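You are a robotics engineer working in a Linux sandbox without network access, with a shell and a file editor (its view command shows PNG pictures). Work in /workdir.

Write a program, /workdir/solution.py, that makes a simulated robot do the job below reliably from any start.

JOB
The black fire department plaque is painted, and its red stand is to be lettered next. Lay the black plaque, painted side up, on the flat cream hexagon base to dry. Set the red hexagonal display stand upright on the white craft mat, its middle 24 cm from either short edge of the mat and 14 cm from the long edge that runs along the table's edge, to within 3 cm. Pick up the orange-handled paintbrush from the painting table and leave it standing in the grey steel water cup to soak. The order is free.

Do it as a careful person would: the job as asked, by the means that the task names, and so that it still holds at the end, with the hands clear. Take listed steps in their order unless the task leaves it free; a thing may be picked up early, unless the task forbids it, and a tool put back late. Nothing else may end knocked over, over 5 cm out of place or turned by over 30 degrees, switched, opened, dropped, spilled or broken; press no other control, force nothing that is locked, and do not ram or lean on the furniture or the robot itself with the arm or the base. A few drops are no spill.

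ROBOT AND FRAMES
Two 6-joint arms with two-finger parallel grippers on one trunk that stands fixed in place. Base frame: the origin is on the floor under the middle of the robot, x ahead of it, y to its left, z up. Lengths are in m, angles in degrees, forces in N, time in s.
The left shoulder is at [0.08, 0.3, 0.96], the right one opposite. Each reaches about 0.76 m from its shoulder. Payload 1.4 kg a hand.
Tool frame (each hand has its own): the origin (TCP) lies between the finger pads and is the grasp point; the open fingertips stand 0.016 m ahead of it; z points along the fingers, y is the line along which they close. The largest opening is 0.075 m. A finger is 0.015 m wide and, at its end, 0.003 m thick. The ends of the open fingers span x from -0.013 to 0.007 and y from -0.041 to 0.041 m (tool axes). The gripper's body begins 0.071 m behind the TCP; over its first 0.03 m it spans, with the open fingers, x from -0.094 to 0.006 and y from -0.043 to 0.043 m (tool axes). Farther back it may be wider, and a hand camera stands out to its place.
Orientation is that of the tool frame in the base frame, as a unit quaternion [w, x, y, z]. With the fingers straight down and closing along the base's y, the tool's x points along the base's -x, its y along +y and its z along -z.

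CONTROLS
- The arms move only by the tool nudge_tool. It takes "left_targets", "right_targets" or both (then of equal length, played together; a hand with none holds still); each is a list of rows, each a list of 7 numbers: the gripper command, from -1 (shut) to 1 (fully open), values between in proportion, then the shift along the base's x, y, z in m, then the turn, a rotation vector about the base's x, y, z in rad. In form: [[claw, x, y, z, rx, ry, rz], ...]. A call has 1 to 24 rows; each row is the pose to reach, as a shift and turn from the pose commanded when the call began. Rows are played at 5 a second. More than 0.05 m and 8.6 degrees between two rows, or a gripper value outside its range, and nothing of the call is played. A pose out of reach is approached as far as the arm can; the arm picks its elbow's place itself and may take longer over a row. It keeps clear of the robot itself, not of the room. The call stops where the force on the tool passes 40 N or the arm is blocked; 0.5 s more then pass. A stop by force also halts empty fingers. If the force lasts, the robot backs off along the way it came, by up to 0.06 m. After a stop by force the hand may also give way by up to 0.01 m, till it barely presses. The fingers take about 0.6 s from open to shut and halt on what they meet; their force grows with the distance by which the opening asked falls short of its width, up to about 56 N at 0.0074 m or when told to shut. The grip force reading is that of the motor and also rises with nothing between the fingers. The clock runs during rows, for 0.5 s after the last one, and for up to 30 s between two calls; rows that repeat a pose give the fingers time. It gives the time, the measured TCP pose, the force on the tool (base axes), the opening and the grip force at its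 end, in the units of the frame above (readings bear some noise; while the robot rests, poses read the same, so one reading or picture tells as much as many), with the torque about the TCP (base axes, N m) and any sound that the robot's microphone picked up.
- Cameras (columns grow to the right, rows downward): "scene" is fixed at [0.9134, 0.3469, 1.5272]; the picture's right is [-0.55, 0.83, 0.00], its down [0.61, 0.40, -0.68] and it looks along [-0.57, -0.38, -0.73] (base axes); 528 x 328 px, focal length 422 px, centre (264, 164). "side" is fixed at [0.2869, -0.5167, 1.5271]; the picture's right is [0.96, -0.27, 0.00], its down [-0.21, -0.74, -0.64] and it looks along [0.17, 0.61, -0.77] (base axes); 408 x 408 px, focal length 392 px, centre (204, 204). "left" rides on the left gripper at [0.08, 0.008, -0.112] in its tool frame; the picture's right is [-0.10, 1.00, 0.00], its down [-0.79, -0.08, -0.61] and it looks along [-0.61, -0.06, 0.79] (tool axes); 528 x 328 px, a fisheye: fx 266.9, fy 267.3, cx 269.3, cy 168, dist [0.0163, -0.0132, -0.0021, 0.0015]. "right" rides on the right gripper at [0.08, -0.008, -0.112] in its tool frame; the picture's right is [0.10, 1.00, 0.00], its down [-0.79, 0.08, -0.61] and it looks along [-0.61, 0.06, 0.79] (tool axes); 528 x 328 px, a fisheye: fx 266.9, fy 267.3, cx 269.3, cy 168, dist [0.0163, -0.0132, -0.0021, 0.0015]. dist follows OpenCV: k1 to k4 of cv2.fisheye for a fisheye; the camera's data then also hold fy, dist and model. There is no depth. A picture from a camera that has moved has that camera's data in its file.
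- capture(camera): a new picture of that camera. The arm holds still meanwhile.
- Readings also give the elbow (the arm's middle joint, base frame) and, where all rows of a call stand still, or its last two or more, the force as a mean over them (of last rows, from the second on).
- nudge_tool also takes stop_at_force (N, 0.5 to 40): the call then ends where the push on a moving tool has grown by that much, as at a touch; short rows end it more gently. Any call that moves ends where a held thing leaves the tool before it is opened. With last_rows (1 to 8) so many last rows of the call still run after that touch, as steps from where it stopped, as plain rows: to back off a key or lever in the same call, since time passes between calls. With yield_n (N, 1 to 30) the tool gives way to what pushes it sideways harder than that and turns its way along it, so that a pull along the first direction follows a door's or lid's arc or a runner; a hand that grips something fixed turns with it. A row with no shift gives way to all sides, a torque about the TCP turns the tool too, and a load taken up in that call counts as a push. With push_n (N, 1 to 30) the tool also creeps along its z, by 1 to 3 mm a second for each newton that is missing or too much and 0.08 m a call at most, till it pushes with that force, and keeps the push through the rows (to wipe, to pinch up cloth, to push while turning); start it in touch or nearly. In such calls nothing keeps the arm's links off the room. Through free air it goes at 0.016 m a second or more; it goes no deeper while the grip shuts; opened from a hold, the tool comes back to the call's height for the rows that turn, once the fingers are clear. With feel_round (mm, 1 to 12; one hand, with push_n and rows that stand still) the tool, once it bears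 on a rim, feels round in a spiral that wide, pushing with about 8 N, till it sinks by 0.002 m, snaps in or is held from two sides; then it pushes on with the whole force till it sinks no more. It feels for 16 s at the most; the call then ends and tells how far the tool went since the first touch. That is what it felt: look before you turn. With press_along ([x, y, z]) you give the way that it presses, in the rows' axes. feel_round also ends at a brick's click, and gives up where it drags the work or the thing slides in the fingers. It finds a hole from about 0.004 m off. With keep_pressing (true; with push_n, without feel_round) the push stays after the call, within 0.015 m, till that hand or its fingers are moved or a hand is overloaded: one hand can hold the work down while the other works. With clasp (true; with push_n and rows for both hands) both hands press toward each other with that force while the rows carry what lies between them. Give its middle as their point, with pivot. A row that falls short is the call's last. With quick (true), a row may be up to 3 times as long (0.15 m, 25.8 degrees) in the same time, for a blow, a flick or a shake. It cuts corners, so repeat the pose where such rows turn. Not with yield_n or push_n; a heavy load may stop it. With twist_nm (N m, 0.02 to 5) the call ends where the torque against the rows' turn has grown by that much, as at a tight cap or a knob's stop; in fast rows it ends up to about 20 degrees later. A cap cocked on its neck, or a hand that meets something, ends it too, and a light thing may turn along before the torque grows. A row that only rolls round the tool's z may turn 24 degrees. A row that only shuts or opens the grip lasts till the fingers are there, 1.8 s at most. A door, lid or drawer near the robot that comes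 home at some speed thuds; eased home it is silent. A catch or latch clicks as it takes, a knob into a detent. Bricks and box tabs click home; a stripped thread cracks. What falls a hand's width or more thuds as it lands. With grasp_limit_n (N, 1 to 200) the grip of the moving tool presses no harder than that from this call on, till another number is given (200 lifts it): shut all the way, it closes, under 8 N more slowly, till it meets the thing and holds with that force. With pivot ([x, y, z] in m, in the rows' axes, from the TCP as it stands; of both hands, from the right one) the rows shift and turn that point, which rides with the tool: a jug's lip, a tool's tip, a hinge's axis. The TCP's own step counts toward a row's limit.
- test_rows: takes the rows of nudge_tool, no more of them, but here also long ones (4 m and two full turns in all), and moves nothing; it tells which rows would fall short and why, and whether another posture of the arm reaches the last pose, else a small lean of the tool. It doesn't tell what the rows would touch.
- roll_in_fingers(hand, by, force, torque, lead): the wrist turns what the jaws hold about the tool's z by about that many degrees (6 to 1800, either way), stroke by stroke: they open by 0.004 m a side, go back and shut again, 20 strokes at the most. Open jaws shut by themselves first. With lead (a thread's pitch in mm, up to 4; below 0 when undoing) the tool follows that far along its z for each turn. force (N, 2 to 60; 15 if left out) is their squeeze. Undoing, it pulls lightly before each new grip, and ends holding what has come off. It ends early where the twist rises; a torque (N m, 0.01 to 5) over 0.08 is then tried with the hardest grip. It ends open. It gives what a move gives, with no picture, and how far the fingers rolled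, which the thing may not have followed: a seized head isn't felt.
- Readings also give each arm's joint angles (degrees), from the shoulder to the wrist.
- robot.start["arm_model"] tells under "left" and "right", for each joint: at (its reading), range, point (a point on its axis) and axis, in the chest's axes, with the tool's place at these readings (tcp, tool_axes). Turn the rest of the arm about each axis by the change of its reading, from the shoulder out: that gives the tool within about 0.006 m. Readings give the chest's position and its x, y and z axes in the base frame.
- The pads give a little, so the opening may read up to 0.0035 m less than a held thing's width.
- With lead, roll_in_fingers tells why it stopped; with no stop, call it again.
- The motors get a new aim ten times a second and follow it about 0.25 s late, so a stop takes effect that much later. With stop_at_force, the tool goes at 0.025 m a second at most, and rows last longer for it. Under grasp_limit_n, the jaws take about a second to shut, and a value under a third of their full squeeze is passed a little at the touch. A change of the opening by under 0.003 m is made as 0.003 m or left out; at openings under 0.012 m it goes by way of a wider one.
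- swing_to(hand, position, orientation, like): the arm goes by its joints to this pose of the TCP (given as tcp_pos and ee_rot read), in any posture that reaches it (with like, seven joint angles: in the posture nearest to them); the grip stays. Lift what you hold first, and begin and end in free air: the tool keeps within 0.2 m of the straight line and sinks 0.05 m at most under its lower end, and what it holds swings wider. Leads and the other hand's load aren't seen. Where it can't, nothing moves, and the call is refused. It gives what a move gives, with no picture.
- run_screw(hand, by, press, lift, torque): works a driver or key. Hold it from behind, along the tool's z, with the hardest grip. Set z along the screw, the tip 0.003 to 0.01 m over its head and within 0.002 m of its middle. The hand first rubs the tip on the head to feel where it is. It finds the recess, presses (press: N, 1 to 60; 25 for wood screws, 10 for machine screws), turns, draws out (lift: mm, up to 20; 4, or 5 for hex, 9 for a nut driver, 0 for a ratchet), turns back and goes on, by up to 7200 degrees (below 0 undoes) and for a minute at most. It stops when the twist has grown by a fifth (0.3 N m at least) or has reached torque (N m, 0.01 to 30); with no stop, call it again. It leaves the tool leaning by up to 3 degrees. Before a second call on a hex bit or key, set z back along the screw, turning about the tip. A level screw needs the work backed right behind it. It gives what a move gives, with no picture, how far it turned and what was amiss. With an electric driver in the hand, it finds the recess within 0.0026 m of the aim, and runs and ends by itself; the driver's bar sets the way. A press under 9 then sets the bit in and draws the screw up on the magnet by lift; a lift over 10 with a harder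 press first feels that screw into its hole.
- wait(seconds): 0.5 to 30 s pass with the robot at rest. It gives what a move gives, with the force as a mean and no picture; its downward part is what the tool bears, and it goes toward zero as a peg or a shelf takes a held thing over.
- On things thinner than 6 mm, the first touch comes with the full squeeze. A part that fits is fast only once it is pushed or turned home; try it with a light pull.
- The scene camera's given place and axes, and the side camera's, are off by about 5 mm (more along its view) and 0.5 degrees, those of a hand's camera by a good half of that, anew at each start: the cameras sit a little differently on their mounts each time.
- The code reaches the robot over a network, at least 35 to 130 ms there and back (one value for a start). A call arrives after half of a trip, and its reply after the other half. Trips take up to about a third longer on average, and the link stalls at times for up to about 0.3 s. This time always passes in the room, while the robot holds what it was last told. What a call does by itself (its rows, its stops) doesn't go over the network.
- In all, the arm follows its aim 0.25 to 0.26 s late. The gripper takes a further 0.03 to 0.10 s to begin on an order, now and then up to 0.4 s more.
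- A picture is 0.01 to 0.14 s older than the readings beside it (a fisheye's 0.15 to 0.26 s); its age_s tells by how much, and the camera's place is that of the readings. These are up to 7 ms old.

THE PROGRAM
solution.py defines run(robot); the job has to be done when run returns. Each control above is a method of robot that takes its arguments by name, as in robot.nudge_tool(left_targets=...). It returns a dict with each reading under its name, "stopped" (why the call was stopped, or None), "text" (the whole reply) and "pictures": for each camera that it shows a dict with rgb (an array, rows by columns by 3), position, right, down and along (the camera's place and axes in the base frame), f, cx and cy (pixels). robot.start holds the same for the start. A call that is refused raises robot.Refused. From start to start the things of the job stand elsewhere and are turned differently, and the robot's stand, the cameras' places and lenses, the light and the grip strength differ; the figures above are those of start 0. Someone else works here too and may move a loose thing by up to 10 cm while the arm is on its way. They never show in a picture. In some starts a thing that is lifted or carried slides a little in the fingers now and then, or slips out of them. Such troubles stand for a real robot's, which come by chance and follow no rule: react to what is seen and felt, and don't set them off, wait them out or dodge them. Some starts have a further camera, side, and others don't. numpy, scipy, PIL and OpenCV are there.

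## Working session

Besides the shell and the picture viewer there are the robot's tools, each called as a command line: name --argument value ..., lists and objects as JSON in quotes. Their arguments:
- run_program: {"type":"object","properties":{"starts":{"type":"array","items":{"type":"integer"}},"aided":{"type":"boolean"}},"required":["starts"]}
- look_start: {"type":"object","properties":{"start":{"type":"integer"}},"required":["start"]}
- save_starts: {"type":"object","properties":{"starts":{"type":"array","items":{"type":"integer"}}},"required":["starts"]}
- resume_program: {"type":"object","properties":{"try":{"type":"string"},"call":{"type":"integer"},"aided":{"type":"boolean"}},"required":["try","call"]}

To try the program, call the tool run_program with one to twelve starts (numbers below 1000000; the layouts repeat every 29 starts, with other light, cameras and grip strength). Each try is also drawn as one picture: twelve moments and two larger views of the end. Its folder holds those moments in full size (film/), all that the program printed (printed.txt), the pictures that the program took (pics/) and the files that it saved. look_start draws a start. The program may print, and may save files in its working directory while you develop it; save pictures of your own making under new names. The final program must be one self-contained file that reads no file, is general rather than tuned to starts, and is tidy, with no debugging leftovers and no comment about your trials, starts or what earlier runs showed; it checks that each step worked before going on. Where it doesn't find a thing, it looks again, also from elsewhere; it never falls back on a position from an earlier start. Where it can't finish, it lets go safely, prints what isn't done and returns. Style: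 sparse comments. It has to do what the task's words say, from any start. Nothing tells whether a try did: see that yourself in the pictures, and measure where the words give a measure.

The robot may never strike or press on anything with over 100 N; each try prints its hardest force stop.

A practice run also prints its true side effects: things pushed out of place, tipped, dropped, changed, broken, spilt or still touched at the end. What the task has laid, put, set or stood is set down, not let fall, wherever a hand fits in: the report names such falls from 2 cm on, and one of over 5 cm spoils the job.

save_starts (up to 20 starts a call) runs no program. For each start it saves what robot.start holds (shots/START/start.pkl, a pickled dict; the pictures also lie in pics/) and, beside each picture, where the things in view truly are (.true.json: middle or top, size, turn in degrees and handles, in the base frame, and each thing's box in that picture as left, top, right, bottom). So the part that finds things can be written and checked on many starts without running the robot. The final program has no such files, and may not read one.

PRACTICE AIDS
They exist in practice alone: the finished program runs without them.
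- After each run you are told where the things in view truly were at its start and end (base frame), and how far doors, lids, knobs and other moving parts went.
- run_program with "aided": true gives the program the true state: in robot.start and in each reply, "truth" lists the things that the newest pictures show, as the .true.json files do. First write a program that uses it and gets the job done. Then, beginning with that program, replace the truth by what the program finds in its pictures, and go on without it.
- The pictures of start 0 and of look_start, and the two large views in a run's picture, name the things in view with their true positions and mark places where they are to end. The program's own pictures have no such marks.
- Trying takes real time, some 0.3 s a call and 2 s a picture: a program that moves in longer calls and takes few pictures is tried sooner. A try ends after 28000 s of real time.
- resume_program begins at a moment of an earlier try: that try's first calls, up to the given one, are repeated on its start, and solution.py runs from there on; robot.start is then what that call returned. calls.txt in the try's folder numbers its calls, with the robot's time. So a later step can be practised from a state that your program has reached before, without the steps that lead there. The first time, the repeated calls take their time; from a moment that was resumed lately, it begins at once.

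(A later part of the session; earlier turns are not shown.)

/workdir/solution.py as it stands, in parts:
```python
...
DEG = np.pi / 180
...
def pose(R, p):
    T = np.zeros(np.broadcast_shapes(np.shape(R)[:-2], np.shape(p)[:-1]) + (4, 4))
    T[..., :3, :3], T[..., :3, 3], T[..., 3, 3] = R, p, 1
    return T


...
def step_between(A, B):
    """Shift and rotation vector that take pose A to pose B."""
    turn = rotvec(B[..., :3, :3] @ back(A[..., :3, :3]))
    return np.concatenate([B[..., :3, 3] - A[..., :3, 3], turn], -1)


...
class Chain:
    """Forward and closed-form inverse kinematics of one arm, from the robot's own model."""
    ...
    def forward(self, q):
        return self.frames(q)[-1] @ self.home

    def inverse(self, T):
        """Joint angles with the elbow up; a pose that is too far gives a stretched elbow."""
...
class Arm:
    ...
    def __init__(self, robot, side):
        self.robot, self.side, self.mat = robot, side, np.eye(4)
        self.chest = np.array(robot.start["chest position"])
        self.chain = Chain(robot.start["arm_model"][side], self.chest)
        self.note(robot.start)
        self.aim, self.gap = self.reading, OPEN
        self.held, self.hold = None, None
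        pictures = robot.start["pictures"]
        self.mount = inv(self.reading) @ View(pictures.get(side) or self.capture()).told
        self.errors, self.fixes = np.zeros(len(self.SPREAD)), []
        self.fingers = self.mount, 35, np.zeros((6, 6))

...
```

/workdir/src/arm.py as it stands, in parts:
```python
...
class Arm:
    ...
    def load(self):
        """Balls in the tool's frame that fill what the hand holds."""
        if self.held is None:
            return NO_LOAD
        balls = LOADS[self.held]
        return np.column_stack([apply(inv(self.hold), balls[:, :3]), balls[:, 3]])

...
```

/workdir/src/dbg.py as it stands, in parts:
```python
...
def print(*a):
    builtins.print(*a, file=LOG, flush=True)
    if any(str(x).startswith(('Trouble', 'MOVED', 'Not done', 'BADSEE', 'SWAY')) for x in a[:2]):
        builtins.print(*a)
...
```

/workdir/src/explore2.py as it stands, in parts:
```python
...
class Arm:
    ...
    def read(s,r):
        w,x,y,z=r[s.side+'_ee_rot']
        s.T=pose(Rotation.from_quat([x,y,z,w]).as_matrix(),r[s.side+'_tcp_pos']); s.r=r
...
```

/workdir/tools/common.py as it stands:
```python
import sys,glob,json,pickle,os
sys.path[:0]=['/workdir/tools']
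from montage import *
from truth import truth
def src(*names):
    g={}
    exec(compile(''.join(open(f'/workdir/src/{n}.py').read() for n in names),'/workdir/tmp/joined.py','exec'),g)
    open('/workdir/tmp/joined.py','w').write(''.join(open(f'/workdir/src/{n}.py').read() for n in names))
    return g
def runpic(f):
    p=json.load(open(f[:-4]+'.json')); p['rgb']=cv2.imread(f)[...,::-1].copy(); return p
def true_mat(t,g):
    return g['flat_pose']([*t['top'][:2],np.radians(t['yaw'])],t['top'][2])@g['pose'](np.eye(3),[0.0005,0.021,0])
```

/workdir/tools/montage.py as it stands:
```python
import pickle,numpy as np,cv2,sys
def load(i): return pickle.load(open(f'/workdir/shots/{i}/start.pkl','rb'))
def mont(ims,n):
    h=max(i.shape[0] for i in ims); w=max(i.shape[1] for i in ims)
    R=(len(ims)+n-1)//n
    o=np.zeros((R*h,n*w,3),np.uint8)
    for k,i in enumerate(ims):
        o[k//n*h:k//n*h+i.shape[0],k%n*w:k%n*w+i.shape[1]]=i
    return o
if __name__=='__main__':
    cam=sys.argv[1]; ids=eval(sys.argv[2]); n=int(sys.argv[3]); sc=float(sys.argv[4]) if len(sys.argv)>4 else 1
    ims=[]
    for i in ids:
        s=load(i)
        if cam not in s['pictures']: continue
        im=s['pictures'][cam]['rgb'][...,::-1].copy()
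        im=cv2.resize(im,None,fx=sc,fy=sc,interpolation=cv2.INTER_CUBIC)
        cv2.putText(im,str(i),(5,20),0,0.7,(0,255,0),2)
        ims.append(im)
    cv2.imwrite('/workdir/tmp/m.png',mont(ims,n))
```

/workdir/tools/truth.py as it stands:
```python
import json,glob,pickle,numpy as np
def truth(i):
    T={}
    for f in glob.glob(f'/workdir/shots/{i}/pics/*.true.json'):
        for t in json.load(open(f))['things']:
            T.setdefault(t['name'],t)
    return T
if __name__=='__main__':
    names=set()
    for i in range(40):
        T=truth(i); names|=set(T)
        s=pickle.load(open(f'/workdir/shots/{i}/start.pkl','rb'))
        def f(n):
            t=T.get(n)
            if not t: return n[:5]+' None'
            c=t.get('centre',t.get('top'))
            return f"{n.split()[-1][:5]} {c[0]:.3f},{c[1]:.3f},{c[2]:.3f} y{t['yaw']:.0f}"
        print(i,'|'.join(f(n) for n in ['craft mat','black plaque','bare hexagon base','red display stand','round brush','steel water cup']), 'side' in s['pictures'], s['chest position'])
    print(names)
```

```bash
cd /workdir && python - <<'E'
import pickle,numpy as np
np.set_printoptions(precision=1,suppress=True,linewidth=200)
D=pickle.load(open('runs/013_start28/views.pkl','rb'))
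k=0
for s in D['sends']:
    if s[0]=='right':
        k+=1
        if k<62: print(k,np.degrees(s[1]),np.degrees(s[2]-s[1]),s[3],s[4],round(s[5],3),'STOP' if s[6] else '')
E
sed -n 78,104p runs/013_start28/calls.txt | cut -c1-200; ls runs/013_start28 runs/013_start28/film
```

```text
1 [-5.9 24.2 81.9 72.7 90.3 -6.5] [ 0.5  0.9  0.4 -0.   0.3  0.5] [1.8, 0.8, -2.1] 5 0.075 
2 [29.3 48.7 50.8 70.5 89.9 -0.5] [-0.1 -0.2 -0.5  0.2 -0.2 -0. ] [3.6, 1.2, 0.5] 13 0.075 
3 [ 32.7  34.8  71.3  69.1  89.9 -14.7] [-0.3  1.3 -1.2  0.7 -0.2  0.4] [6.1, 3.5, 1.7] 6 0.075 
4 [14.2 39.  63.9 52.3 90.   0.5] [ 0.  -0.5 -0.1  0.6  0.1 -0.6] [-6.4, -1.0, -1.8] 9 0.075 
5 [ -5.1  49.1  51.   55.8  66.7 -48.9] [ 0.3 -0.9  1.1 -1.2  0.8  0.5] [-8.3, 0.8, -2.8] 8 0.075 
6 [  0.3  -4.3 103.6  75.8  90.2   0.6] [-0.4  0.8 -0.7  0.  -0.2 -0.7] [3.3, -1.8, 1.7] 14 0.075 
7 [29.9 32.9 73.5 68.6 90.2  0.7] [-0.2 -0.4 -0.  -0.  -0.1  0.4] [-5.4, -3.5, -1.7] 11 0.075 
8 [37.7 43.2 62.9 39.  90.5  0.8] [-0.3 -0.4 -0.6  1.3  0.1  0.1] [-5.2, -4.8, -2.0] 9 0.075 
9 [  0.3  -4.4 103.5  75.7  90.    0.6] [ 0.1 -0.   0.4 -0.4 -0.2  0.1] [3.8, 1.1, 0.7] 17 0.075 
10 [37.5 16.4 77.  51.4 90.4  0.8] [-0.4 -0.2 -0.3  0.9 -0.1  0.2] [-3.1, -3.0, -2.7] 13 0.075 
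11 [  0.4  -4.4 103.6  75.7  90.    0.7] [ 0.3  0.7 -0.5 -0.1 -0.1  0.1] [4.4, 1.4, 1.7] 13 0.075 
12 [ 9.  53.1 40.  71.8 90.   0.2] [-0.4 -1.5  2.8 -1.3  0.   0.2] [-11.5, -1.6, -4.6] 13 0.075 
13 [ 25.2  61.3  42.8  51.6  84.  -16.5] [ 0.1  0.4 -1.6  0.8  0.4  0.7] [-8.9, -3.9, -1.0] 9 0.036 
14 [ 26.   68.5  36.7  49.9  83.6 -17.2] [ 0.  -1.2  1.1 -0.2  0.7  0.5] [-2.5, -1.4, 1.6] 5 0.036 
15 [ 26.1  76.5  23.   56.6  83.4 -16. ] [ 0.1 -1.8  1.3 -1.9  0.4 -0.2] [-9.6, -5.7, 2.0] 3 0.036 
16 [ 26.   76.7  27.1  53.8  84.2 -16.2] [ 0.2 -1.7  1.6  0.5 -0.   0. ] [-11.1, -8.0, 1.9] 3 0.036 
17 [ 26.   76.7  27.9  52.9  84.2 -16.2] [ 0.1 -0.6 -1.1  1.1 -0.1 -0. ] [6.0, 3.1, 2.8] 2 0.036 
18 [ 26.   76.8  28.7  52.1  84.2 -16.2] [ 0.1 -0.8 -1.6  1.8 -0.1 -0. ] [6.8, 3.7, 5.5] 2 0.036 
19 [ 26.   76.9  29.4  51.3  84.2 -16.2] [ 0.1 -1.3 -1.2  2.2  0.   0. ] [9.2, 5.1, 5.0] 2 0.036 
20 [ 26.   77.1  29.9  50.6  84.2 -16.2] [ 0.1 -2.  -0.7  2.3  0.  -0.1] [-5.0, -2.5, 6.6] 2 0.036 
21 [ 26.   77.1  29.9  50.6  84.2 -16.2] [ 0.1 -2.4  0.2  0.5  0.1  0.1] [0.0, -0.2, 6.0] 3 0 
22 [ 26.   78.2  21.4  58.3  83.9 -16.5] [-0.  -3.2  6.2 -3.2  0.4  0.1] [-7.5, -4.1, -0.8] 5 0 STOP
23 [ 26.   75.1  27.6  55.2  84.3 -16.3] [ 0.  -0.3  0.9 -1.1  0.  -0. ] [10.5, 5.4, -1.0] 3 0 
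24 [ 26.   75.1  27.6  55.2  84.3 -16.3] [ 0.1 -1.5  3.2 -3.   0.1 -0. ] [10.6, 4.7, -1.0] 3 0.015 
25 [ 26.   75.1  27.6  55.2  84.3 -16.3] [-0.  -2.   4.2 -3.4 -0.  -0.1] [-0.4, -0.7, -2.0] 3 0.036 
26 [ 26.   75.3  22.7  59.9  84.3 -16.3] [ 0.  -3.4  5.5 -3.9  0.1 -0.1] [0.3, 0.2, -0.4] 4 0.036 
27 [ 25.4  64.3  32.   63.4  84.1 -17.1] [ 0.2 -1.5  1.6 -2.6  0.2  0.2] [8.2, 4.0, 0.6] 5 0.036 
28 [24.7 44.1 55.9 64.8 90.1  0.6] [ 0.3  0.2 -2.5 -0.1  0.4 -0.4] [8.2, 4.5, 2.5] 6 0.075 
29 [ 9.5 39.7 62.8 52.4 90.2  0.6] [ 0.6  0.1 -1.  -0.2  1.  -0.4] [4.2, 2.0, 1.1] 7 0.075 
30 [ 25.4  58.9  47.2  49.6  84.2 -16.5] [-0.2 -2.   0.7 -1.5  0.3  0.2] [-5.6, -3.0, 0.0] 9 0.036 
31 [ 26.4  66.2  43.6  47.   83.9 -16.2] [-0.3 -4.   4.  -3.   0.2 -0.3] [-3.5, -1.6, -0.9] 6 0.036 
32 [ 26.7  72.7  33.1  52.8  84.4 -15.6] [-0.3 -3.4  3.6 -2.7 -0.3 -0.7] [-14.1, -7.2, 0.0] 3 0.036 
33 [ 26.7  69.1  38.8  47.9  84.6 -15.2] [-0.2 -0.5  0.6 -1.1 -0.2 -0.4] [11.3, 4.3, -1.1] 2 0.036 
34 [ 26.5  69.8  38.5  48.5  84.4 -15.9] [-0.  -1.5  2.  -2.3  0.  -0.1] [7.5, 3.2, -0.4] 3 0.036 
35 [ 26.4  70.9  37.5  49.2  84.2 -15.7] [ 0.1 -2.6  2.  -1.9  0.1 -0.3] [-1.2, -1.4, 0.3] 3 0.036 
36 [ 26.3  71.8  36.7  49.8  84.2 -15.6] [ 0.1 -2.8  1.8 -2.1  0.1 -0.3] [-0.6, -0.8, 1.1] 3 0.036 
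37 [ 26.3  72.   37.2  49.1  84.2 -15.6] [ 0.1 -3.   1.7 -2.   0.1 -0.3] [-0.5, 0.3, 3.0] 2 0.036 
38 [ 26.3  72.2  37.7  48.4  84.2 -15.6] [ 0.2 -2.6  1.4 -1.5  0.2 -0.3] [-8.2, -4.5, 0.4] 2 0.036 
39 [ 26.3  72.4  38.2  47.7  84.2 -15.6] [ 0.1 -2.5  1.5 -1.8  0.1 -0.4] [2.5, 0.3, 1.1] 2 0.036 
40 [ 26.3  72.7  38.6  47.1  84.2 -15.6] [ 0.1 -2.6  0.8 -1.   0.1 -0.4] [10.7, 5.2, 4.3] 2 0.036 
41 [ 26.3  72.7  38.6  47.1  84.2 -15.6] [ 0.1 -3.   1.7 -2.1 -0.1 -0. ] [7.3, 3.8, 2.3] 3 0 
42 [ 26.3  68.6  33.5  53.4  84.4 -16. ] [ 0.1 -1.3  2.1 -2.4  0.   0.2] [-2.1, -1.2, -1.0] 5 0 
43 [ -1.3  29.7 105.3 -48.3  43.6  -0.7] [ 0.9 -0.2 -1.8 -1.2  1.7  1.2] [0.3, 1.1, 2.1] 24 0 
44 [ -3.3  32.6 104.8 -47.5  40.7  -1.9] [ 0.6  0.2 -1.2 -3.2  1.3  2.4] [-5.5, 0.5, 1.6] 4 0 
45 [ -2.4  40.6 107.5 -60.   42.6  -3.2] [ 0.3 -0.3 -1.6 -1.9  0.9  2.2] [-0.5, -0.4, 1.9] 6 0 
46 [ -2.7  45.3 108.2 -65.   41.5  -1.6] [ 0.4 -0.3 -1.2 -2.3  1.3  1.7] [-1.1, 0.6, 1.3] 6 0 
47 [ -2.8  46.6 106.2 -63.7  41.1  -2.5] [ 0.5 -0.3 -0.8 -2.7  1.2  2.5] [-7.7, 1.1, 2.8] 3 0 
48 [ -2.9  45.2 107.4 -63.   41.7  -3.2] [ 0.5  0.9 -1.8 -2.9  0.7  2.7] [2.6, -0.9, -0.6] 3 0 
49 [ -2.9  45.2 108.4 -63.4  41.7  -3.4] [ 0.5  1.  -1.1 -2.5  0.9  2.5] [3.9, -0.3, -2.4] 3 0 
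50 [ -2.9  48.4 106.1 -67.8  41.5  -2.1] [ 0.6 -0.6 -0.5 -2.   1.2  1.8] [-3.9, -0.1, 2.6] 3 0 
51 [ -3.   45.9 107.1 -64.4  41.2  -2.5] [ 0.5  1.2 -1.1 -3.1  1.1  2.2] [4.0, -0.5, -2.8] 4 0 
52 [ -2.8  45.8 107.7 -63.7  41.5  -3. ] [ 0.5  1.1 -1.1 -3.2  1.   2.2] [4.0, -0.4, -3.6] 3 0 
53 [ -2.9  48.2 107.2 -67.7  41.4  -3. ] [ 0.6 -0.2 -0.8 -2.   1.3  2.2] [1.0, -0.1, -0.6] 3 0 
54 [ -3.   47.2 107.3 -65.4  41.2  -2.3] [ 0.6  0.8 -1.1 -2.7  1.1  2. ] [0.9, 0.2, -1.2] 4 0 
55 [ -3.   47.9 107.3 -66.1  41.2  -2.3] [ 0.6  0.1 -1.  -2.   1.1  2. ] [1.0, 0.0, 0.1] 2 0 
56 [ -3.   48.5 107.2 -66.7  41.2  -2.3] [ 0.6 -0.4 -0.9 -1.8  1.1  2. ] [-0.7, 0.6, 1.8] 2 0 
57 [ -3.   49.2 107.1 -67.3  41.2  -2.3] [ 0.6 -0.6 -0.8 -1.7  1.1  2. ] [-1.1, -0.4, 2.1] 2 0 
58 [ -3.   49.9 107.  -67.9  41.2  -2.3] [ 0.6 -1.  -0.7 -1.9  1.1  1.9] [-2.1, 0.4, 2.5] 2 0 
59 [ -3.   50.6 106.9 -68.4  41.2  -2.3] [ 0.6 -1.2 -0.6 -2.4  1.1  2. ] [-7.9, 0.8, 5.1] 2 0 
60 [ -3.   50.6 106.9 -68.4  41.2  -2.3] [ 0.6 -0.7 -0.7 -2.6  1.1  2.1] [-2.4, 0.8, 2.6] 3 0.014 
61 [ -3.   50.6 106.9 -68.4  41.2  -2.3] [ 0.6 -0.7 -0.7 -2.6  1.1  2.1] [-2.6, 0.5, 2.2] 3 0.036 
78 124.1 s capture
79 124.3 s capture
80 126.9 s nudge_tool
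81 127.0 s capture
82 128.8 s nudge_tool
83 129.0 s capture
84 130.4 s nudge_tool
85 131.6 s nudge_tool
86 132.6 s nudge_tool
87 133.7 s nudge_tool
88 134.8 s nudge_tool
89 135.9 s nudge_tool
90 136.0 s capture
91 137.7 s wait
92 137.8 s capture
93 139.5 s wait
94 139.7 s capture
95 141.3 s wait
96 144.3 s nudge_tool
97 146.3 s nudge_tool
98 147.6 s nudge_tool
99 148.9 s nudge_tool
100 150.3 s nudge_tool
101 151.8 s nudge_tool
102 153.4 s nudge_tool
103 155.3 s nudge_tool
104 155.5 s capture
runs/013_start28:
calls.txt
film
film.png
log.txt
pics
printed.txt
solution.py
views.pkl

runs/013_start28/film:
00_0s.png
01_22s.png
02_46s.png
03_66s.png
04_94s.png
05_113s.png
06_140s.png
07_160s.png
08_191s.png
09_227s.png
10_268s.png
11_283s.png
```

View /workdir/runs/013_start28/film.png

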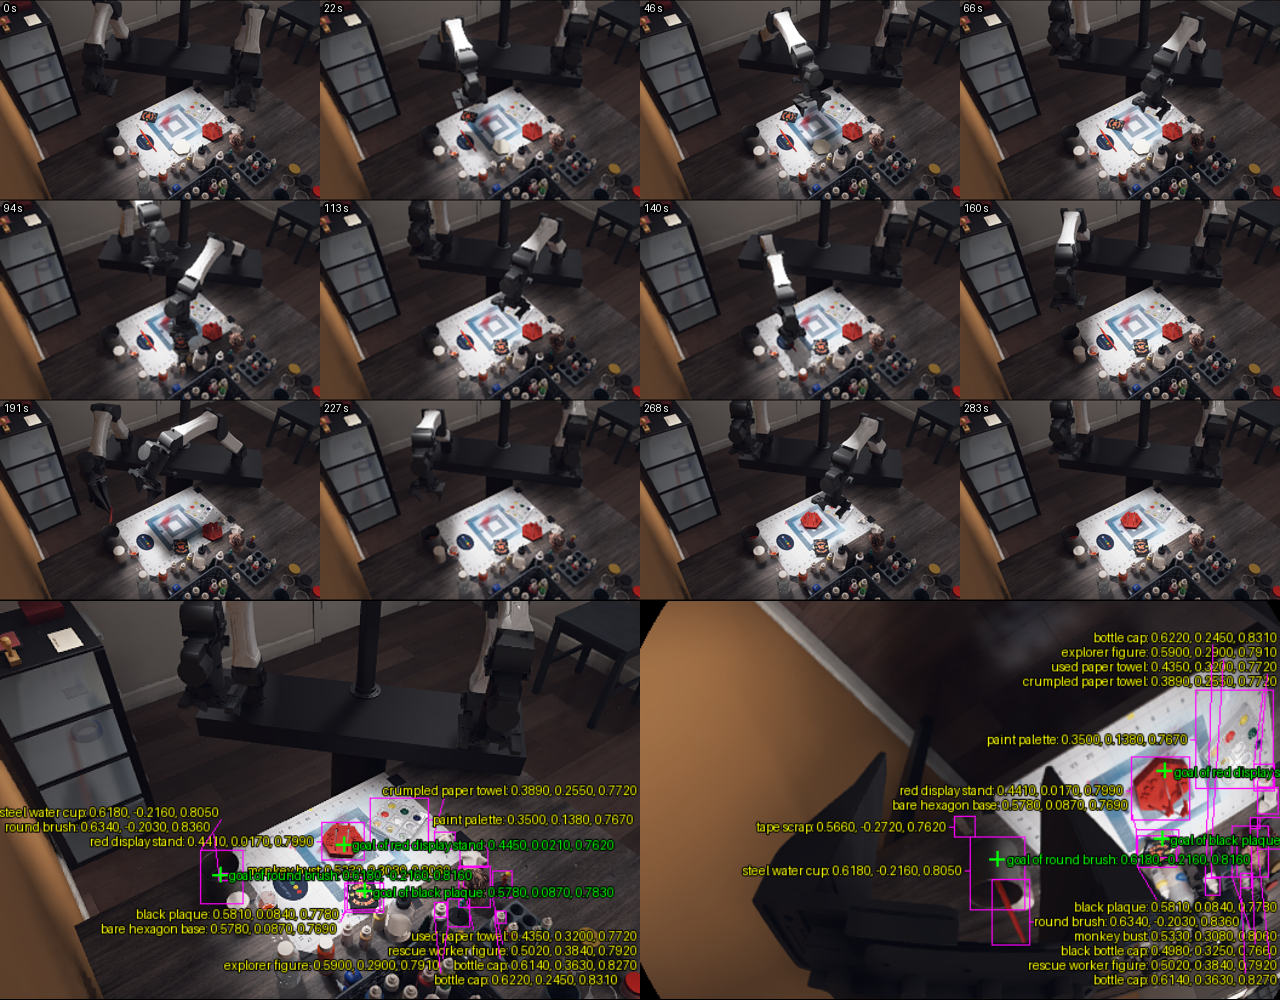

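```bash
cd /workdir && cat src/{kin,cam,mat,arm}.py > solution.py && cat >> solution.py <<'E'

def run(robot):
    np.set_printoptions(precision=1, suppress=True, linewidth=200)
    import pickle
    s = robot.start
    print([k for k in s], s['text'][:900])
    model = MODEL
    chain = Chain(model, np.array([0,0,0.96]))
    print('singular', np.degrees(chain.q0[2] + np.angle(chain.links[2] / chain.links[1])), 'links', np.abs(chain.links) * 1e3, np.degrees(chain.limits).tolist())
    def show(r, tag):
        w, x, y, z = r["right_ee_rot"]
        T = pose(Rotation.from_quat([x, y, z, w]).as_matrix(), np.array(r["right_tcp_pos"]))
        q = np.delete(np.array(r["right_joint angles"]), 2)
        print(tag, T[:3, 3] * 1e3, 'joints', q, 'ik-j', np.degrees(chain.inverse(T)) - q, 'fk-read', step_between(T, chain.forward(q * DEG)) * np.r_[[1e3] * 3, [57.3] * 3], r['right_contact_force'], r.get('stopped'))
    show(s, 'start')
    for k in range(3):
        show(robot.wait(seconds=0.5), 'wait')
    for k in range(6):
        r = robot.nudge_tool(right_targets=[[0, 0, 0, 0.005, 0, 0, 0]])
        show(r, 'up')
    for k in range(8):
        show(robot.wait(seconds=0.5), 'wait')
    for k in range(4):
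        r = robot.nudge_tool(right_targets=[[0, -0.009, -0.004, 0.0, 0, 0, 0]])
        show(r, 'in')
E
python - <<'E'
import pickle
s=pickle.load(open('/workdir/shots/28/start.pkl','rb'))
t=open('/workdir/solution.py').read()
open('/workdir/solution.py','w').write(t+'\nMODEL = '+repr(s['arm_model']['right'])+'\n')
print(s['arm_model']['right'], s['chest position'])
E
python -c "import solution"
```

```text
{'at': [0.32, 26.8, 0.0, 93.27, 59.51, 90.36, -0.3], 'range': [[-148.0, 173.0], [-88.0, 118.0], [0.0, 0.0], [2.0, 175.0], [-88.0, 88.0], [2.0, 178.0], [-118.0, 118.0]], 'point': [[0.06, -0.3, -0.0409], [0.08, -0.2999, 0.0], [0.08, -0.2999, 0.0], [0.199, -0.2992, 0.2357], [0.4411, -0.2979, 0.1648], [0.4811, -0.2977, 0.0911], [0.4419, -0.2981, 0.0555]], 'axis': [[0.0, 0.0, 1.0], [-0.0055, 1.0, 0.0], [0.0, 0.0, 0.0], [-0.0055, 1.0, 0.0], [-0.0055, 1.0, 0.0], [-1.0, -0.0055, -0.0074], [0.0074, -0.0063, -1.0]], 'slides': [False, False, False, False, False, False, False], 'tcp': [0.3989, -0.2994, -0.0758], 'tool_axes': [[-0.9999, -0.0108, -0.0073], [-0.0107, 0.9999, -0.0064], [0.0074, -0.0063, -1.0]]} [0.0001, -0.0002, 0.9599]
```

resume_program --try "013_start28" --call 89

```text
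start 28: the program ran to its end; ended at 157 s after 21 calls; force stops 1, the hardest at 40 N; side effects: none; picture: runs/014_start28/film.png
truly, at the start (base frame, m): black plaque middle [0.432, -0.093, 0.764], turned 176.0 degrees; bare hexagon base middle [0.578, 0.085, 0.769], turned 51.0 degrees; red display stand middle [0.472, 0.211, 0.799], turned -54.0 degrees; craft mat top [0.445, 0.021, 0.762], turned -45.0 degrees; round brush middle [0.555, -0.078, 0.766], turned -137.0 degrees; steel water cup middle [0.618, -0.216, 0.805], turned -127.0 degrees; crumpled paper towel middle [0.389, 0.255, 0.772], its own corners [[0.406, 0.234, 0.77], [0.412, 0.267, 0.769], [0.371, 0.276, 0.764], [0.365, 0.246, 0.769]], 57% lying open; used paper towel middle [0.435, 0.32, 0.772], its own corners [[0.468, 0.311, 0.767], [0.439, 0.35, 0.773], [0.41, 0.337, 0.763], [0.424, 0.291, 0.766]], 71% lying open; monkey bust middle [0.533, 0.308, 0.806], turned -45.0 degrees; black bottle cap middle [0.498, 0.325, 0.766], turned -45.0 degrees; rescue worker figure middle [0.502, 0.384, 0.792], turned -45.0 degrees; paint palette middle [0.35, 0.138, 0.767], turned -24.0 degrees; tape scrap middle [0.566, -0.272, 0.762], its own corners [[0.553, -0.29, 0.76], [0.587, -0.267, 0.762], [0.578, -0.255, 0.762], [0.545, -0.278, 0.76]], 100% lying open; explorer figure middle [0.59, 0.29, 0.791], turned -45.0 degrees; bottle cap middle [0.614, 0.363, 0.827], turned -75.0 degrees; bottle cap middle [0.622, 0.245, 0.831], turned -129.0 degrees
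truly, at the end (base frame, m): black plaque middle [0.581, 0.084, 0.778], turned -75.0 degrees; bare hexagon base middle [0.578, 0.087, 0.769], turned 50.0 degrees; red display stand middle [0.472, 0.211, 0.799], turned -54.0 degrees; craft mat top [0.445, 0.021, 0.762], turned -45.0 degrees; round brush middle [0.555, -0.078, 0.766], turned -137.0 degrees; steel water cup middle [0.618, -0.216, 0.805], turned -127.0 degrees; rinse cup middle [0.657, -0.106, 0.786], turned 105.0 degrees; gesso pot middle [0.68, -0.161, 0.791], turned -135.0 degrees; pot lid middle [0.68, -0.161, 0.82], turned -135.0 degrees; white paint bottle middle [0.695, 0.068, 0.79], turned -65.0 degrees; bottle cap middle [0.695, 0.068, 0.824], turned -65.0 degrees; tape scrap middle [0.566, -0.272, 0.762], its own corners [[0.553, -0.29, 0.76], [0.587, -0.267, 0.762], [0.578, -0.255, 0.762], [0.545, -0.278, 0.76]], 100% lying open; yellow paint bottle middle [0.647, 0.126, 0.79], turned -133.0 degrees; bottle cap middle [0.647, 0.126, 0.824], turned -133.0 degrees; gold paint bottle middle [0.696, 0.105, 0.79], turned -73.0 degrees; bottle cap middle [0.696, 0.105, 0.824], turned -73.0 degrees
orce on the tool passed its limit at 40 N (the readings are from after the stop); the commanded pose is now the measured one
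up [584.9 -38.8 791.9] joints [ 26.   75.4  27.7  53.1  84.2 -16.3] ik-j [ 0.   0.1 -0.1  0.1  0.1 -0. ] fk-read [ 0.1 -0.2  0.3  0.1  0.  -0. ] [4.7, 3.0, -1.3] None
up [583.1 -39.7 795.4] joints [ 26.   75.   27.8  53.8  84.2 -16.3] ik-j [ 0.  -0.  -0.1  0.   0.1 -0.1] fk-read [-0.1 -0.2 -0.5  0.   0.1 -0.1] [-4.7, -2.1, -1.3] None
wait [583.1 -39.7 795.5] joints [ 26.   75.   27.7  53.8  84.2 -16.3] ik-j [ 0.  -0.   0.   0.1  0.1 -0.1] fk-read [ 0.3 -0.  -0.   0.1 -0.  -0.1] [-3.8, -2.5, -1.2] None
wait [583.2 -39.6 795.6] joints [ 26.   75.   27.7  53.8  84.2 -16.3] ik-j [ 0.   0.1 -0.3  0.2  0.1 -0.1] fk-read [ 0.2 -0.1 -0.1  0.1 -0.  -0.1] [-3.6, -2.1, -1.3] None
wait [583.3 -39.6 795.8] joints [ 26.   75.   27.7  53.8  84.2 -16.3] ik-j [ 0.  -0.2  0.4 -0.2  0.1 -0. ] fk-read [ 0.1 -0.1 -0.3  0.   0.1 -0.1] [-3.8, -1.7, -0.8] None
wait [583.4 -39.6 795.9] joints [ 26.   75.   27.7  53.8  84.2 -16.3] ik-j [ 0.  -0.1  0.2 -0.1  0.1 -0.1] fk-read [ 0.  -0.1 -0.4  0.   0.1 -0.1] [-3.9, -2.5, -2.3] None
wait [583.5 -39.5 796. ] joints [ 26.   75.   27.7  53.8  84.2 -16.3] ik-j [ 0.  -0.  -0.1  0.   0.1 -0. ] fk-read [-0.1 -0.2 -0.5  0.   0.1 -0.1] [-2.8, -1.3, -1.2] None
wait [583.6 -39.4 796.1] joints [ 26.   75.   27.7  53.8  84.2 -16.3] ik-j [ 0.   0.1 -0.3  0.2  0.1 -0. ] fk-read [-0.2 -0.3 -0.6  0.   0.1 -0.1] [-3.7, -1.7, 0.0] None
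wait [583.7 -39.4 796.3] joints [ 26.   75.   27.6  53.8  84.2 -16.3] ik-j [ 0.   0.2 -0.5  0.3  0.1 -0. ] fk-read [ 0.1 -0.1 -0.3  0.1 -0.  -0.1] [-3.3, -1.6, -0.6] None
wait [583.7 -39.4 796.4] joints [ 26.   75.   27.6  53.8  84.2 -16.3] ik-j [ 0.  -0.3  0.5 -0.3 -0.1 -0.1] fk-read [ 0.1 -0.1 -0.4 -0.1  0.1 -0.1] [-3.9, -0.8, -0.9] None
in [570.3 -44.  792. ] joints [ 26.2  69.2  39.8  48.5  84.3 -16.3] ik-j [-0.   0.1 -0.2  0.2 -0.1  0. ] fk-read [ 0.3 -0.1  0.2 -0.  -0.1  0. ] [14.2, 7.1, -1.5] None
in [564.6 -48.4 798.7] joints [ 26.1  64.4  47.9  44.4  84.2 -16.3] ik-j [-0.  -0.1  0.2 -0.1  0.1  0.1] fk-read [-0.1  0.6  0.2  0.   0.   0.2] [12.6, 6.0, -0.9] None
in [556.9 -51.2 797.4] joints [ 26.1  61.4  54.   41.1  84.3 -16.2] ik-j [ 0.   0.1 -0.1  0.2 -0.1 -0.1] fk-read [ 0.6 -0.3  0.5 -0.  -0.2 -0.1] [12.5, 6.0, -0.6] None
in [547.9 -55.6 799.1] joints [ 26.1  58.1  60.   38.4  84.3 -16.2] ik-j [ 0.1  0.  -0.   0.   0.  -0. ] fk-read [ 0.3 -0.5  0.4  0.  -0.  -0.1] [11.3, 5.2, -0.8] None
```

```bash
cd /workdir && cut -c1-420 runs/014_start28/printed.txt | head -24
```

```text
['stopped', 'text', 'time_s', 'left_tcp_pos', 'left_ee_rot', 'left_contact_force', 'left_wrist_torque', 'left_opening', 'left_gripper_force', 'left_joint angles', 'left_elbow', 'right_tcp_pos', 'right_ee_rot', 'right_contact_force', 'right_wrist_torque', 'right_opening', 'right_gripper_force', 'right_joint angles', 'right_elbow', "right joints allow a turn about the tool's z of", 'chest position', 'chest axes', 'pict
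left_tcp_pos: [0.2923, 0.2972, 0.9985]
left_ee_rot: [-0.035, -0.008, 0.999, -0.026]
left_contact_force: [2.8, -1.0, 0.8]
left_wrist_torque: [0.03, -0.05, 0.07]
left_opening: 0.075
left_gripper_force: 0.1
left_joint angles: [-1.3, 4.6, 0.0, 96.5, 83.0, 87.1, -0.5]
left_elbow: [0.101, 0.301, 1.223]
right_tcp_pos: [0.5807, -0.0403, 0.7875]
right_ee_rot: [0.193, -0.363, 0.909, 0.066]
right_contact_force: [-4.4, -2.1, 7.1]
right_wrist_torque: [-0.14, -0.02, 0.0]
right_opening: 0.0358
right_gripper_force: 0.0
right_joint angles: [26.1, 75.3, 0.0, 28.9, 53.1, 84.2, -16.3]
right_elbow: [0.3068, -0.179, 1.027]
right joints allow a turn about the tool's z of: [130.0, -100.0]
chest position: [-0.0001, -0.0002, 0.9599]
chest axes: [[1.0, 0.0, 0.0002], [0.0, 1.0, 0.0], [-0.0002, 0.0, 1.0]]
singular 13.735984398464302 links [ 45.5 264.  252.3  74. ] [[-148.0, 173.0], [-88.0, 118.00000000000001], [2.0, 175.0], [-88.0, 88.0], [2.0, 178.0], [-118.00000000000001, 118.00000000000001]]
start [580.7 -40.3 787.5] joints [ 26.1  75.3  28.9  53.1  84.2 -16.3] ik-j [-0.  -0.3  0.6 -0.4  0.   0. ] fk-read [-0.4  0.2 -0.8 -0.1  0.2  0. ] [-4.4, -2.1, 7.1] None
wait [580.6 -40.2 787.6] joints [ 26.1  75.2  28.9  53.1  84.2 -16.3] ik-j [-0.  -0.3  0.6 -0.4  0.   0. ] fk-read [-0.   0.2  0.1 -0.   0.1  0. ] [-4.2, -1.7, 6.3] None
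wait [580.6 -40.2 787.6] joints [ 26.1  75.2  28.9  53.1  84.2 -16.3] ik-j [-0.  -0.3  0.6 -0.4  0.   0. ] fk-read [-0.   0.2  0.1 -0.   0.1  0. ] [-3.6, -1.6, 6.3] None
```

```bash
cd /workdir && cut -c1-260 runs/014_start28/printed.txt | sed -n 25,33p; cat tools/layouts.py; python - <<'E'
import pickle,glob,numpy as np
np.set_printoptions(precision=1,suppress=True,linewidth=200)
R=[]
for f in sorted(glob.glob('runs/01[023]*/views.pkl')):
    D=pickle.load(open(f,'rb'))
    S=D['sends']
    el=np.degrees([s[2][2] for s in S]); F=np.array([np.linalg.norm(s[3]) for s in S]); off=np.degrees([s[2]-s[1] for s in S])
    k=el.argmin()
    print(f.split('/')[1],'min elbow %.0f'%el[k],S[k][0],'gap',S[k][5],'n<45:',(el<45).sum(),'maxF %.0f'%F.max(),'at elbow %.0f'%el[F.argmax()])
    if not any(s[6] for s in S): R+=[(e,f_,*abs(o[1:4])) for e,f_,o in zip(el,F,off)]
R=np.array(R)
for a,b in zip([20,35,40,45,50,55,60,70,90],[35,40,45,50,55,60,70,90,180]):
    m=(R[:,0]>=a)&(R[:,0]<b)
    if m.any(): print(a,b,m.sum(),'F',np.percentile(R[m,1],[50,95,100]),'elbow off',np.percentile(R[m,3],[50,95,100]))
E
```

```text
wait [580.6 -40.2 787.6] joints [ 26.1  75.2  28.9  53.1  84.2 -16.3] ik-j [-0.  -0.3  0.6 -0.4  0.   0. ] fk-read [-0.   0.2  0.1 -0.   0.1  0. ] [-3.3, -1.5, 5.5] None
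up [581.1 -40.3 788. ] joints [ 26.1  75.3  28.7  53.1  84.2 -16.3] ik-j [-0.1 -0.5  0.9 -0.5 -0.1 -0. ] fk-read [-0.   0.6 -0.2 -0.1  0.   0. ] [-10.9, -5.0, 4.5] None
up [584.  -38.7 789.2] joints [ 26.1  75.7  27.7  53.1  84.2 -16.3] ik-j [-0.  -0.1  0.3 -0.2 -0.  -0. ] fk-read [-0.3  0.3  0.  -0.1  0.   0. ] [5.3, 2.7, 3.9] None
up [585.7 -37.8 790.7] joints [ 26.1  75.7  27.5  52.8  84.2 -16.3] ik-j [-0.  -0.2  0.3 -0.2  0.   0.1] fk-read [-0.1  0.3 -0.1 -0.   0.   0.1] [-11.6, -5.1, 1.2] None
up [581.2 -40.3 781.2] joints [ 26.   76.2  28.2  52.9  84.2 -16.3] ik-j [0. 0. 0. 0. 0. 0.] fk-read [ 0.5 -0.3  0.6  0.  -0.1 -0. ] [10.2, 5.3, 0.7] stopped in row 1 (right hand): the force on the tool passed its limit at 40 N (the readings are from after the
up [584.9 -38.8 791.9] joints [ 26.   75.4  27.7  53.1  84.2 -16.3] ik-j [ 0.   0.1 -0.1  0.1  0.1 -0. ] fk-read [ 0.1 -0.2  0.3  0.1  0.  -0. ] [4.7, 3.0, -1.3] None
up [583.1 -39.7 795.4] joints [ 26.   75.   27.8  53.8  84.2 -16.3] ik-j [ 0.  -0.  -0.1  0.   0.1 -0.1] fk-read [-0.1 -0.2 -0.5  0.   0.1 -0.1] [-4.7, -2.1, -1.3] None
wait [583.1 -39.7 795.5] joints [ 26.   75.   27.7  53.8  84.2 -16.3] ik-j [ 0.  -0.   0.   0.1  0.1 -0.1] fk-read [ 0.3 -0.  -0.   0.1 -0.  -0.1] [-3.8, -2.5, -1.2] None
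wait [583.2 -39.6 795.6] joints [ 26.   75.   27.7  53.8  84.2 -16.3] ik-j [ 0.   0.1 -0.3  0.2  0.1 -0.1] fk-read [ 0.2 -0.1 -0.1  0.1 -0.  -0.1] [-3.6, -2.1, -1.3] None
import sys; sys.path[:0]=['/workdir/tools']
from common import *
G=src('kin','cam','mat'); globals().update({k:v for k,v in G.items() if not k.startswith('__')})
NAMES = {'plaque': 'black plaque', 'base': 'bare hexagon base', 'stand': 'red display stand', 'brush': 'round brush', 'cup': 'steel water cup'}
for i in range(29):
    T=truth(i); m=T['craft mat']; M=true_mat(m,G)
    s=f"{i:2d} mat {m['top'][0]:.2f} {m['top'][1]:.2f} {m['yaw']:4.0f} |"
    for k,n in NAMES.items():
        if n in T:
            p=apply(inv(M),[T[n]['centre']])[0]*1e3
            s+=f" {k[:3]} {p[0]:4.0f} {p[1]:4.0f} {(T[n]['yaw']-m['yaw']+180)%360-180:4.0f} |"
    print(s, 'side' in load(i)['pictures'])
T=truth(0); M=true_mat(T['craft mat'],G)
for n,t in T.items():
    c=t.get('centre') or t.get('top'); print(n, np.round(apply(inv(M),[c])[0]*1e3), np.round(np.array(t.get('size',[0]))*1e3))
010_start10 min elbow 40 left gap 0.075 n<45: 4 maxF 10 at elbow 76
010_start11 min elbow 41 right gap 0.075 n<45: 1 maxF 11 at elbow 57
010_start12 min elbow 32 left gap 0 n<45: 11 maxF 13 at elbow 48
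010_start13 min elbow 37 right gap 0 n<45: 25 maxF 10 at elbow 37
010_start7 min elbow 47 right gap 0.075 n<45: 0 maxF 12 at elbow 64
010_start9 min elbow 41 left gap 0 n<45: 5 maxF 12 at elbow 50
012_start14 min elbow 41 right gap 0.075 n<45: 8 maxF 15 at elbow 41
012_start15 min elbow 32 right gap 0 n<45: 5 maxF 14 at elbow 39
012_start16 min elbow 46 left gap 0 n<45: 0 maxF 9 at elbow 55
012_start17 min elbow 37 right gap 0 n<45: 3 maxF 11 at elbow 59
012_start18 min elbow 45 left gap 0 n<45: 1 maxF 13 at elbow 54
012_start19 min elbow 40 left gap 0.075 n<45: 2 maxF 13 at elbow 51
013_start20 min elbow 37 right gap 0.036 n<45: 23 maxF 14 at elbow 53
013_start21 min elbow 37 right gap 0 n<45: 11 maxF 9 at elbow 47
013_start22 min elbow 43 right gap 0.075 n<45: 3 maxF 15 at elbow 47
013_start23 min elbow 40 right gap 0.075 n<45: 3 maxF 12 at elbow 68
013_start24 min elbow 40 left gap 0.036 n<45: 6 maxF 14 at elbow 46
013_start25 min elbow 45 right gap 0.075 n<45: 1 maxF 12 at elbow 69
013_start26 min elbow 40 right gap 0.075 n<45: 2 maxF 11 at elbow 48
013_start27 min elbow 43 right gap 0.075 n<45: 2 maxF 16 at elbow 44
013_start28 min elbow 24 right gap 0.036 n<45: 33 maxF 16 at elbow 37
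20 35 3 F [12.2 12.5 12.5] elbow off [1.  2.  2.1]
35 40 18 F [ 3.7 13.6 14.1] elbow off [0.8 1.6 1.9]
40 45 85 F [ 4.8 13.6 15.6] elbow off [0.5 1.5 2.1]
45 50 121 F [ 6.  11.1 14.4] elbow off [0.5 1.8 2. ]
50 55 150 F [ 4.6  9.6 13.8] elbow off [0.4 1.3 2. ]
55 60 142 F [ 4.5  8.8 11.3] elbow off [0.4 1.2 2.2]
60 70 251 F [ 4.4  7.9 12.5] elbow off [0.4 1.1 1.7]
70 90 377 F [ 3.8  7.3 11.2] elbow off [0.5 1.1 1.7]
90 180 679 F [2.9 6.3 8.9] elbow off [0.3 0.8 1.3]
```

```bash
cd /workdir && ls tools; cat tools/common.py; cat tools/t_plan.py 2>/dev/null; echo ----; sed -n '/PLAN brush/,/PLAN stand/p' runs/013_start22/log.txt | cut -c1-200 | grep -v ' down \|marks' | head -90
```

```text
brushtop.py
common.py
crops.py
cupviews.py
fing.py
fing2.py
lag.py
layouts.py
montage.py
replay.py
show.py
sub.py
summ.py
t_fixed.py
t_paint.py
t_see.py
t_single.py
tops.py
truth.py
views.py
import sys,glob,json,pickle,os
sys.path[:0]=['/workdir/tools']
from montage import *
from truth import truth
def src(*names):
    g={}
    exec(compile(''.join(open(f'/workdir/src/{n}.py').read() for n in names),'/workdir/tmp/joined.py','exec'),g)
    open('/workdir/tmp/joined.py','w').write(''.join(open(f'/workdir/src/{n}.py').read() for n in names))
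    return g
def runpic(f):
    p=json.load(open(f[:-4]+'.json')); p['rgb']=cv2.imread(f)[...,::-1].copy(); return p
def true_mat(t,g):
    return g['flat_pose']([*t['top'][:2],np.radians(t['yaw'])],t['top'][2])@g['pose'](np.eye(3),[0.0005,0.021,0])
----
[114 159s] PLAN brush 0.37 right lean 20 A to [435.2 -98.1  85. ]
[116 163s] look#41 r placed 341/461 innov [ 3.9 -2.2 -1.2 -0.3 -0.3  0.1] res [ 2.1 -0.9 -0.5 -0.  -0.   0.1]
[116 163s] spot brush v41/1 0.44 (true 0.44 other 0.34) err [-2.1  0.1  0.5 -0.3]  
Trouble: the brush is not where it was
[119 167s] look#42 r placed 403/568 innov [-3.1 -0.4 -0.5 -0.1 -0.3  0. ] res [-1.6 -0.4 -0.1 -0.1 -0.2 -0. ]
[120 167s] spot brush v43/2 0.42 (true 0.42 other 0.30) err [ 0.3 -1.   0.5 -0.2]  
[120 167s] way up brush None
[122 170s] look#44 r placed 96/131 innov [-0.4 -0.8  1.3  0.7  0.3  0.2] res [ 0.1 -1.4  0.8  0.5  0.2  0.2]
[123 170s] spot cup v45/2 0.38 (true 0.38 other 0.29) err [-4.1 -1.4 -0.  -0. ]  
[123 170s] way up cup None
[123 170s] PLAN brush 0.11 left lean 10 B to [ 35. -90.   0.]
[126 178s] look#46 l placed 315/452 innov [-0.6  1.6 -0.8 -0.   0.4  0.1] res [-0.6  1.1 -0.6 -0.   0.3  0.1]
[126 178s] spot brush v46/1 0.42 (true 0.42 other 0.29) err [ 1.3 -2.1  0.5 -0. ]  
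[128 180s] look#47 l placed 274/390 innov [-0.7 -0.3  0.1 -0.1  0.3 -0.2] res [-0.6 -0.  -0.  -0.1  0.3 -0.2]
[128 180s] spot brush v47/1 0.44 (true 0.44 other 0.30) err [ 0.8 -0.8  0.5 -0. ]  
[134 187s] send l 2 [ 3.8 -2.3 14.3 -0.2 -1.   0.3] [-2.3, 0.9, 5.2] None {}
[134 187s] at goal [ 0.5  0.1  1.   0.  -0.1  0.1]
[135 187s] look#48 l placed 240/325 innov [-0.9  0.6  0.1 -0.1  0.2 -0.2] res [-0.8  0.4  0.1 -0.1  0.2 -0.2]
[135 187s] spot brush v48/1 0.45 (true 0.45 other 0.34) err [ 1.2 -1.   0.5 -0.3]  
[136 190s] send l 3 [ 4.  -1.9 14.3 -0.4 -1.  -0.3] [0.2, -0.2, 4.7] None {}
[136 190s] opening 7.7
[137 191s] opening 7.7
[137 191s] PLAN brush 0.08 left lean 10 B to [ 35. -90.   0.]
[138 195s] opening 7.7
[145 203s] send l 2 [ 4.2  0.1 14.2 -0.4 -0.6 -0.2] [-1.5, 1.8, 8.8] None {}
[145 203s] at goal [ 1.3 -0.  -0.5  0.1 -0.2 -0.2]
[145 203s] opening 7.7
[146 205s] send l 3 [ 4.1  0.6 14.9 -0.4 -0.5 -0.2] [-0.4, 0.6, 0.6] None {}
[147 206s] send l 3 [ 4.   0.5 14.9 -0.4 -0.5 -0.2] [-1.4, 1.3, 0.2] None {}
[149 209s] PLAN brush 0.18 right lean 0 B to [ 479.4 -113.6   84.8]
MOVED brush during brush 152 [-103.2  -62.2  314.     0.     0. ]
      truth: brush now [ 34.1 -86.8 200.    4.    0. ] was [ 137.4  -24.5 -114.     4.     0. ]
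[152 217s] look#49 r placed 318/444 innov [ 4.  -0.7 -2.5 -0.  -0.5 -0.2] res [ 2.6 -0.6 -1.   0.  -0.1 -0.1]
[152 217s] spot brush v49/1 0.45 (true 0.45 other 0.35) err [-2.6 -0.1  0.5 -0.2]  
[154 218s] look#50 r placed 287/394 innov [ 1.6 -1.7 -0.6 -0.1 -0.1  0. ] res [ 1.1 -0.6 -0.3 -0.  -0.1 -0. ]
[154 218s] spot brush v50/1 0.47 (true 0.47 other 0.35) err [-1.5 -0.1  0.5 -0.5]  
[159 224s] at goal [ 0.6  3.2 -0.7  0.4 -0.   0.1]
[160 224s] look#51 r placed 234/333 innov [ 0.9 -1.3  0.5 -0.1 -0.1  0.1] res [ 0.8 -0.7  0.2 -0.1 -0.1  0. ]
[160 224s] spot brush v51/1 0.45 (true 0.45 other 0.35) err [-2.4 -0.5  0.5 -0.5]  
[161 227s] opening 6.5
[162 228s] opening 6.5
[162 228s] PLAN brush 0.19 right lean 0 B to [ 479.4 -113.6   84.8]
[164 236s] opening 6.5
[164 236s] watch left 0.95
      truth: brush now [ 469.7 -105.1  183.   195.    65. ] was [ 34.1 -86.8 200.    4.    0. ]
[166 240s] look#52 l NOT 0/0 innov [0. 0. 0. 0. 0. 0.] res [0. 0. 0. 0. 0. 0.]
[167 240s] INHAND brush v53 0.22 seen-true [-0.5 -1.6 -3.8] exp-true [ 3.3 -4.1 -2.4] tilt true 65.0 seen 65.5 exp 66.9
[167 240s] spot cup v53/2 0.28 (true 0.28 other 0.22) err [-4.3 -2.8 -0.  -0. ]  
[176 251s] send r 2 [ 4.4  0.4 14.1 -0.2 -0.6  0.4] [-1.2, 0.4, 2.9] None {}
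[176 251s] at goal [  3.8   0.3 -10.    0.1  -0.1  -0.2]
[176 251s] opening 6.5
      truth: brush now [ 481.  -113.6  181.    84.    66. ] was [ 469.7 -105.1  183.   195.    65. ]
[177 251s] look#54 l NOT 0/0 innov [0. 0. 0. 0. 0. 0.] res [0. 0. 0. 0. 0. 0.]
[178 251s] spot cup v55/2 0.29 (true 0.32 other 0.22) err [-2.3 -5.2 -0.  -0. ]  
[182 258s] send r 5 [  3.2  -0.3 -65.4  -0.8   1.8   0.7] [-0.8, -1.4, -2.7] None {}
Trouble: the right arm was stopped: it fell short
      truth: brush now [ 479.6 -112.2  182.    75.    59. ] was [ 481.  -113.6  181.    84.    66. ]
[185 265s] look#56 r placed 112/165 innov [-3.3 -1.3  0.3  0.2  0.3  0.4] res [-1.1 -0.4  0.6  0.1  0.1  0.3]
[186 265s] spot brush v57/2 0.43 (true 0.43 other 0.11) err [ 1.5 -3.5 -1.1  0. ]  
[186 265s] way up brush None
[189 271s] look#58 l placed 348/529 innov [ 1.4 -0.4  1.6 -0.3 -0.5 -0.2] res [ 0.8 -0.3  1.5 -0.2 -0.4 -0.2]
[190 271s] spot stand v59/2 0.39 (true 0.39 other 0.05) err [-1.2  1.4 -0.  -0. ]  
[190 271s] way up stand 244.3
[190 271s] PLAN stand 0.23 left lean 35 A to [  0.  -24.5   0. ]
```

```bash
cd /workdir && cat > tools/sends.py <<'E'
import pickle,numpy as np,sys
np.set_printoptions(precision=1,suppress=True,linewidth=200)
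D=pickle.load(open(f'/workdir/runs/{sys.argv[1]}/views.pkl','rb'))
a,b=int(sys.argv[2]),int(sys.argv[3])
for k,s in enumerate(D['sends']):
    if a<=k<b: print(k,s[0][0],np.degrees(s[1]),np.degrees(s[2]-s[1]),s[3],s[4],round(s[5],3),'STOP' if s[6] else '')
E
python - <<'E'
import pickle,numpy as np,glob
for f in sorted(glob.glob('/workdir/runs/01[023]*/views.pkl')):
    D=pickle.load(open(f,'rb'))
    print(f.split('/')[-2],[(k,round(np.degrees(abs(s[2]-s[1]).max()))) for k,s in enumerate(D['sends']) if np.degrees(abs(s[2]-s[1]).max())>3.5][:8])
E
```

```text
010_start10 []
010_start11 []
010_start12 []
010_start13 []
010_start7 []
010_start9 []
012_start14 []
012_start15 []
012_start16 []
012_start17 []
012_start18 []
012_start19 []
013_start20 []
013_start21 []
013_start22 [(24, 78), (39, 49), (124, 11)]
013_start23 [(96, 12)]
013_start24 []
013_start25 [(59, 4)]
013_start26 []
013_start27 []
013_start28 [(56, 6), (59, 4), (60, 5), (65, 4), (66, 4)]
```

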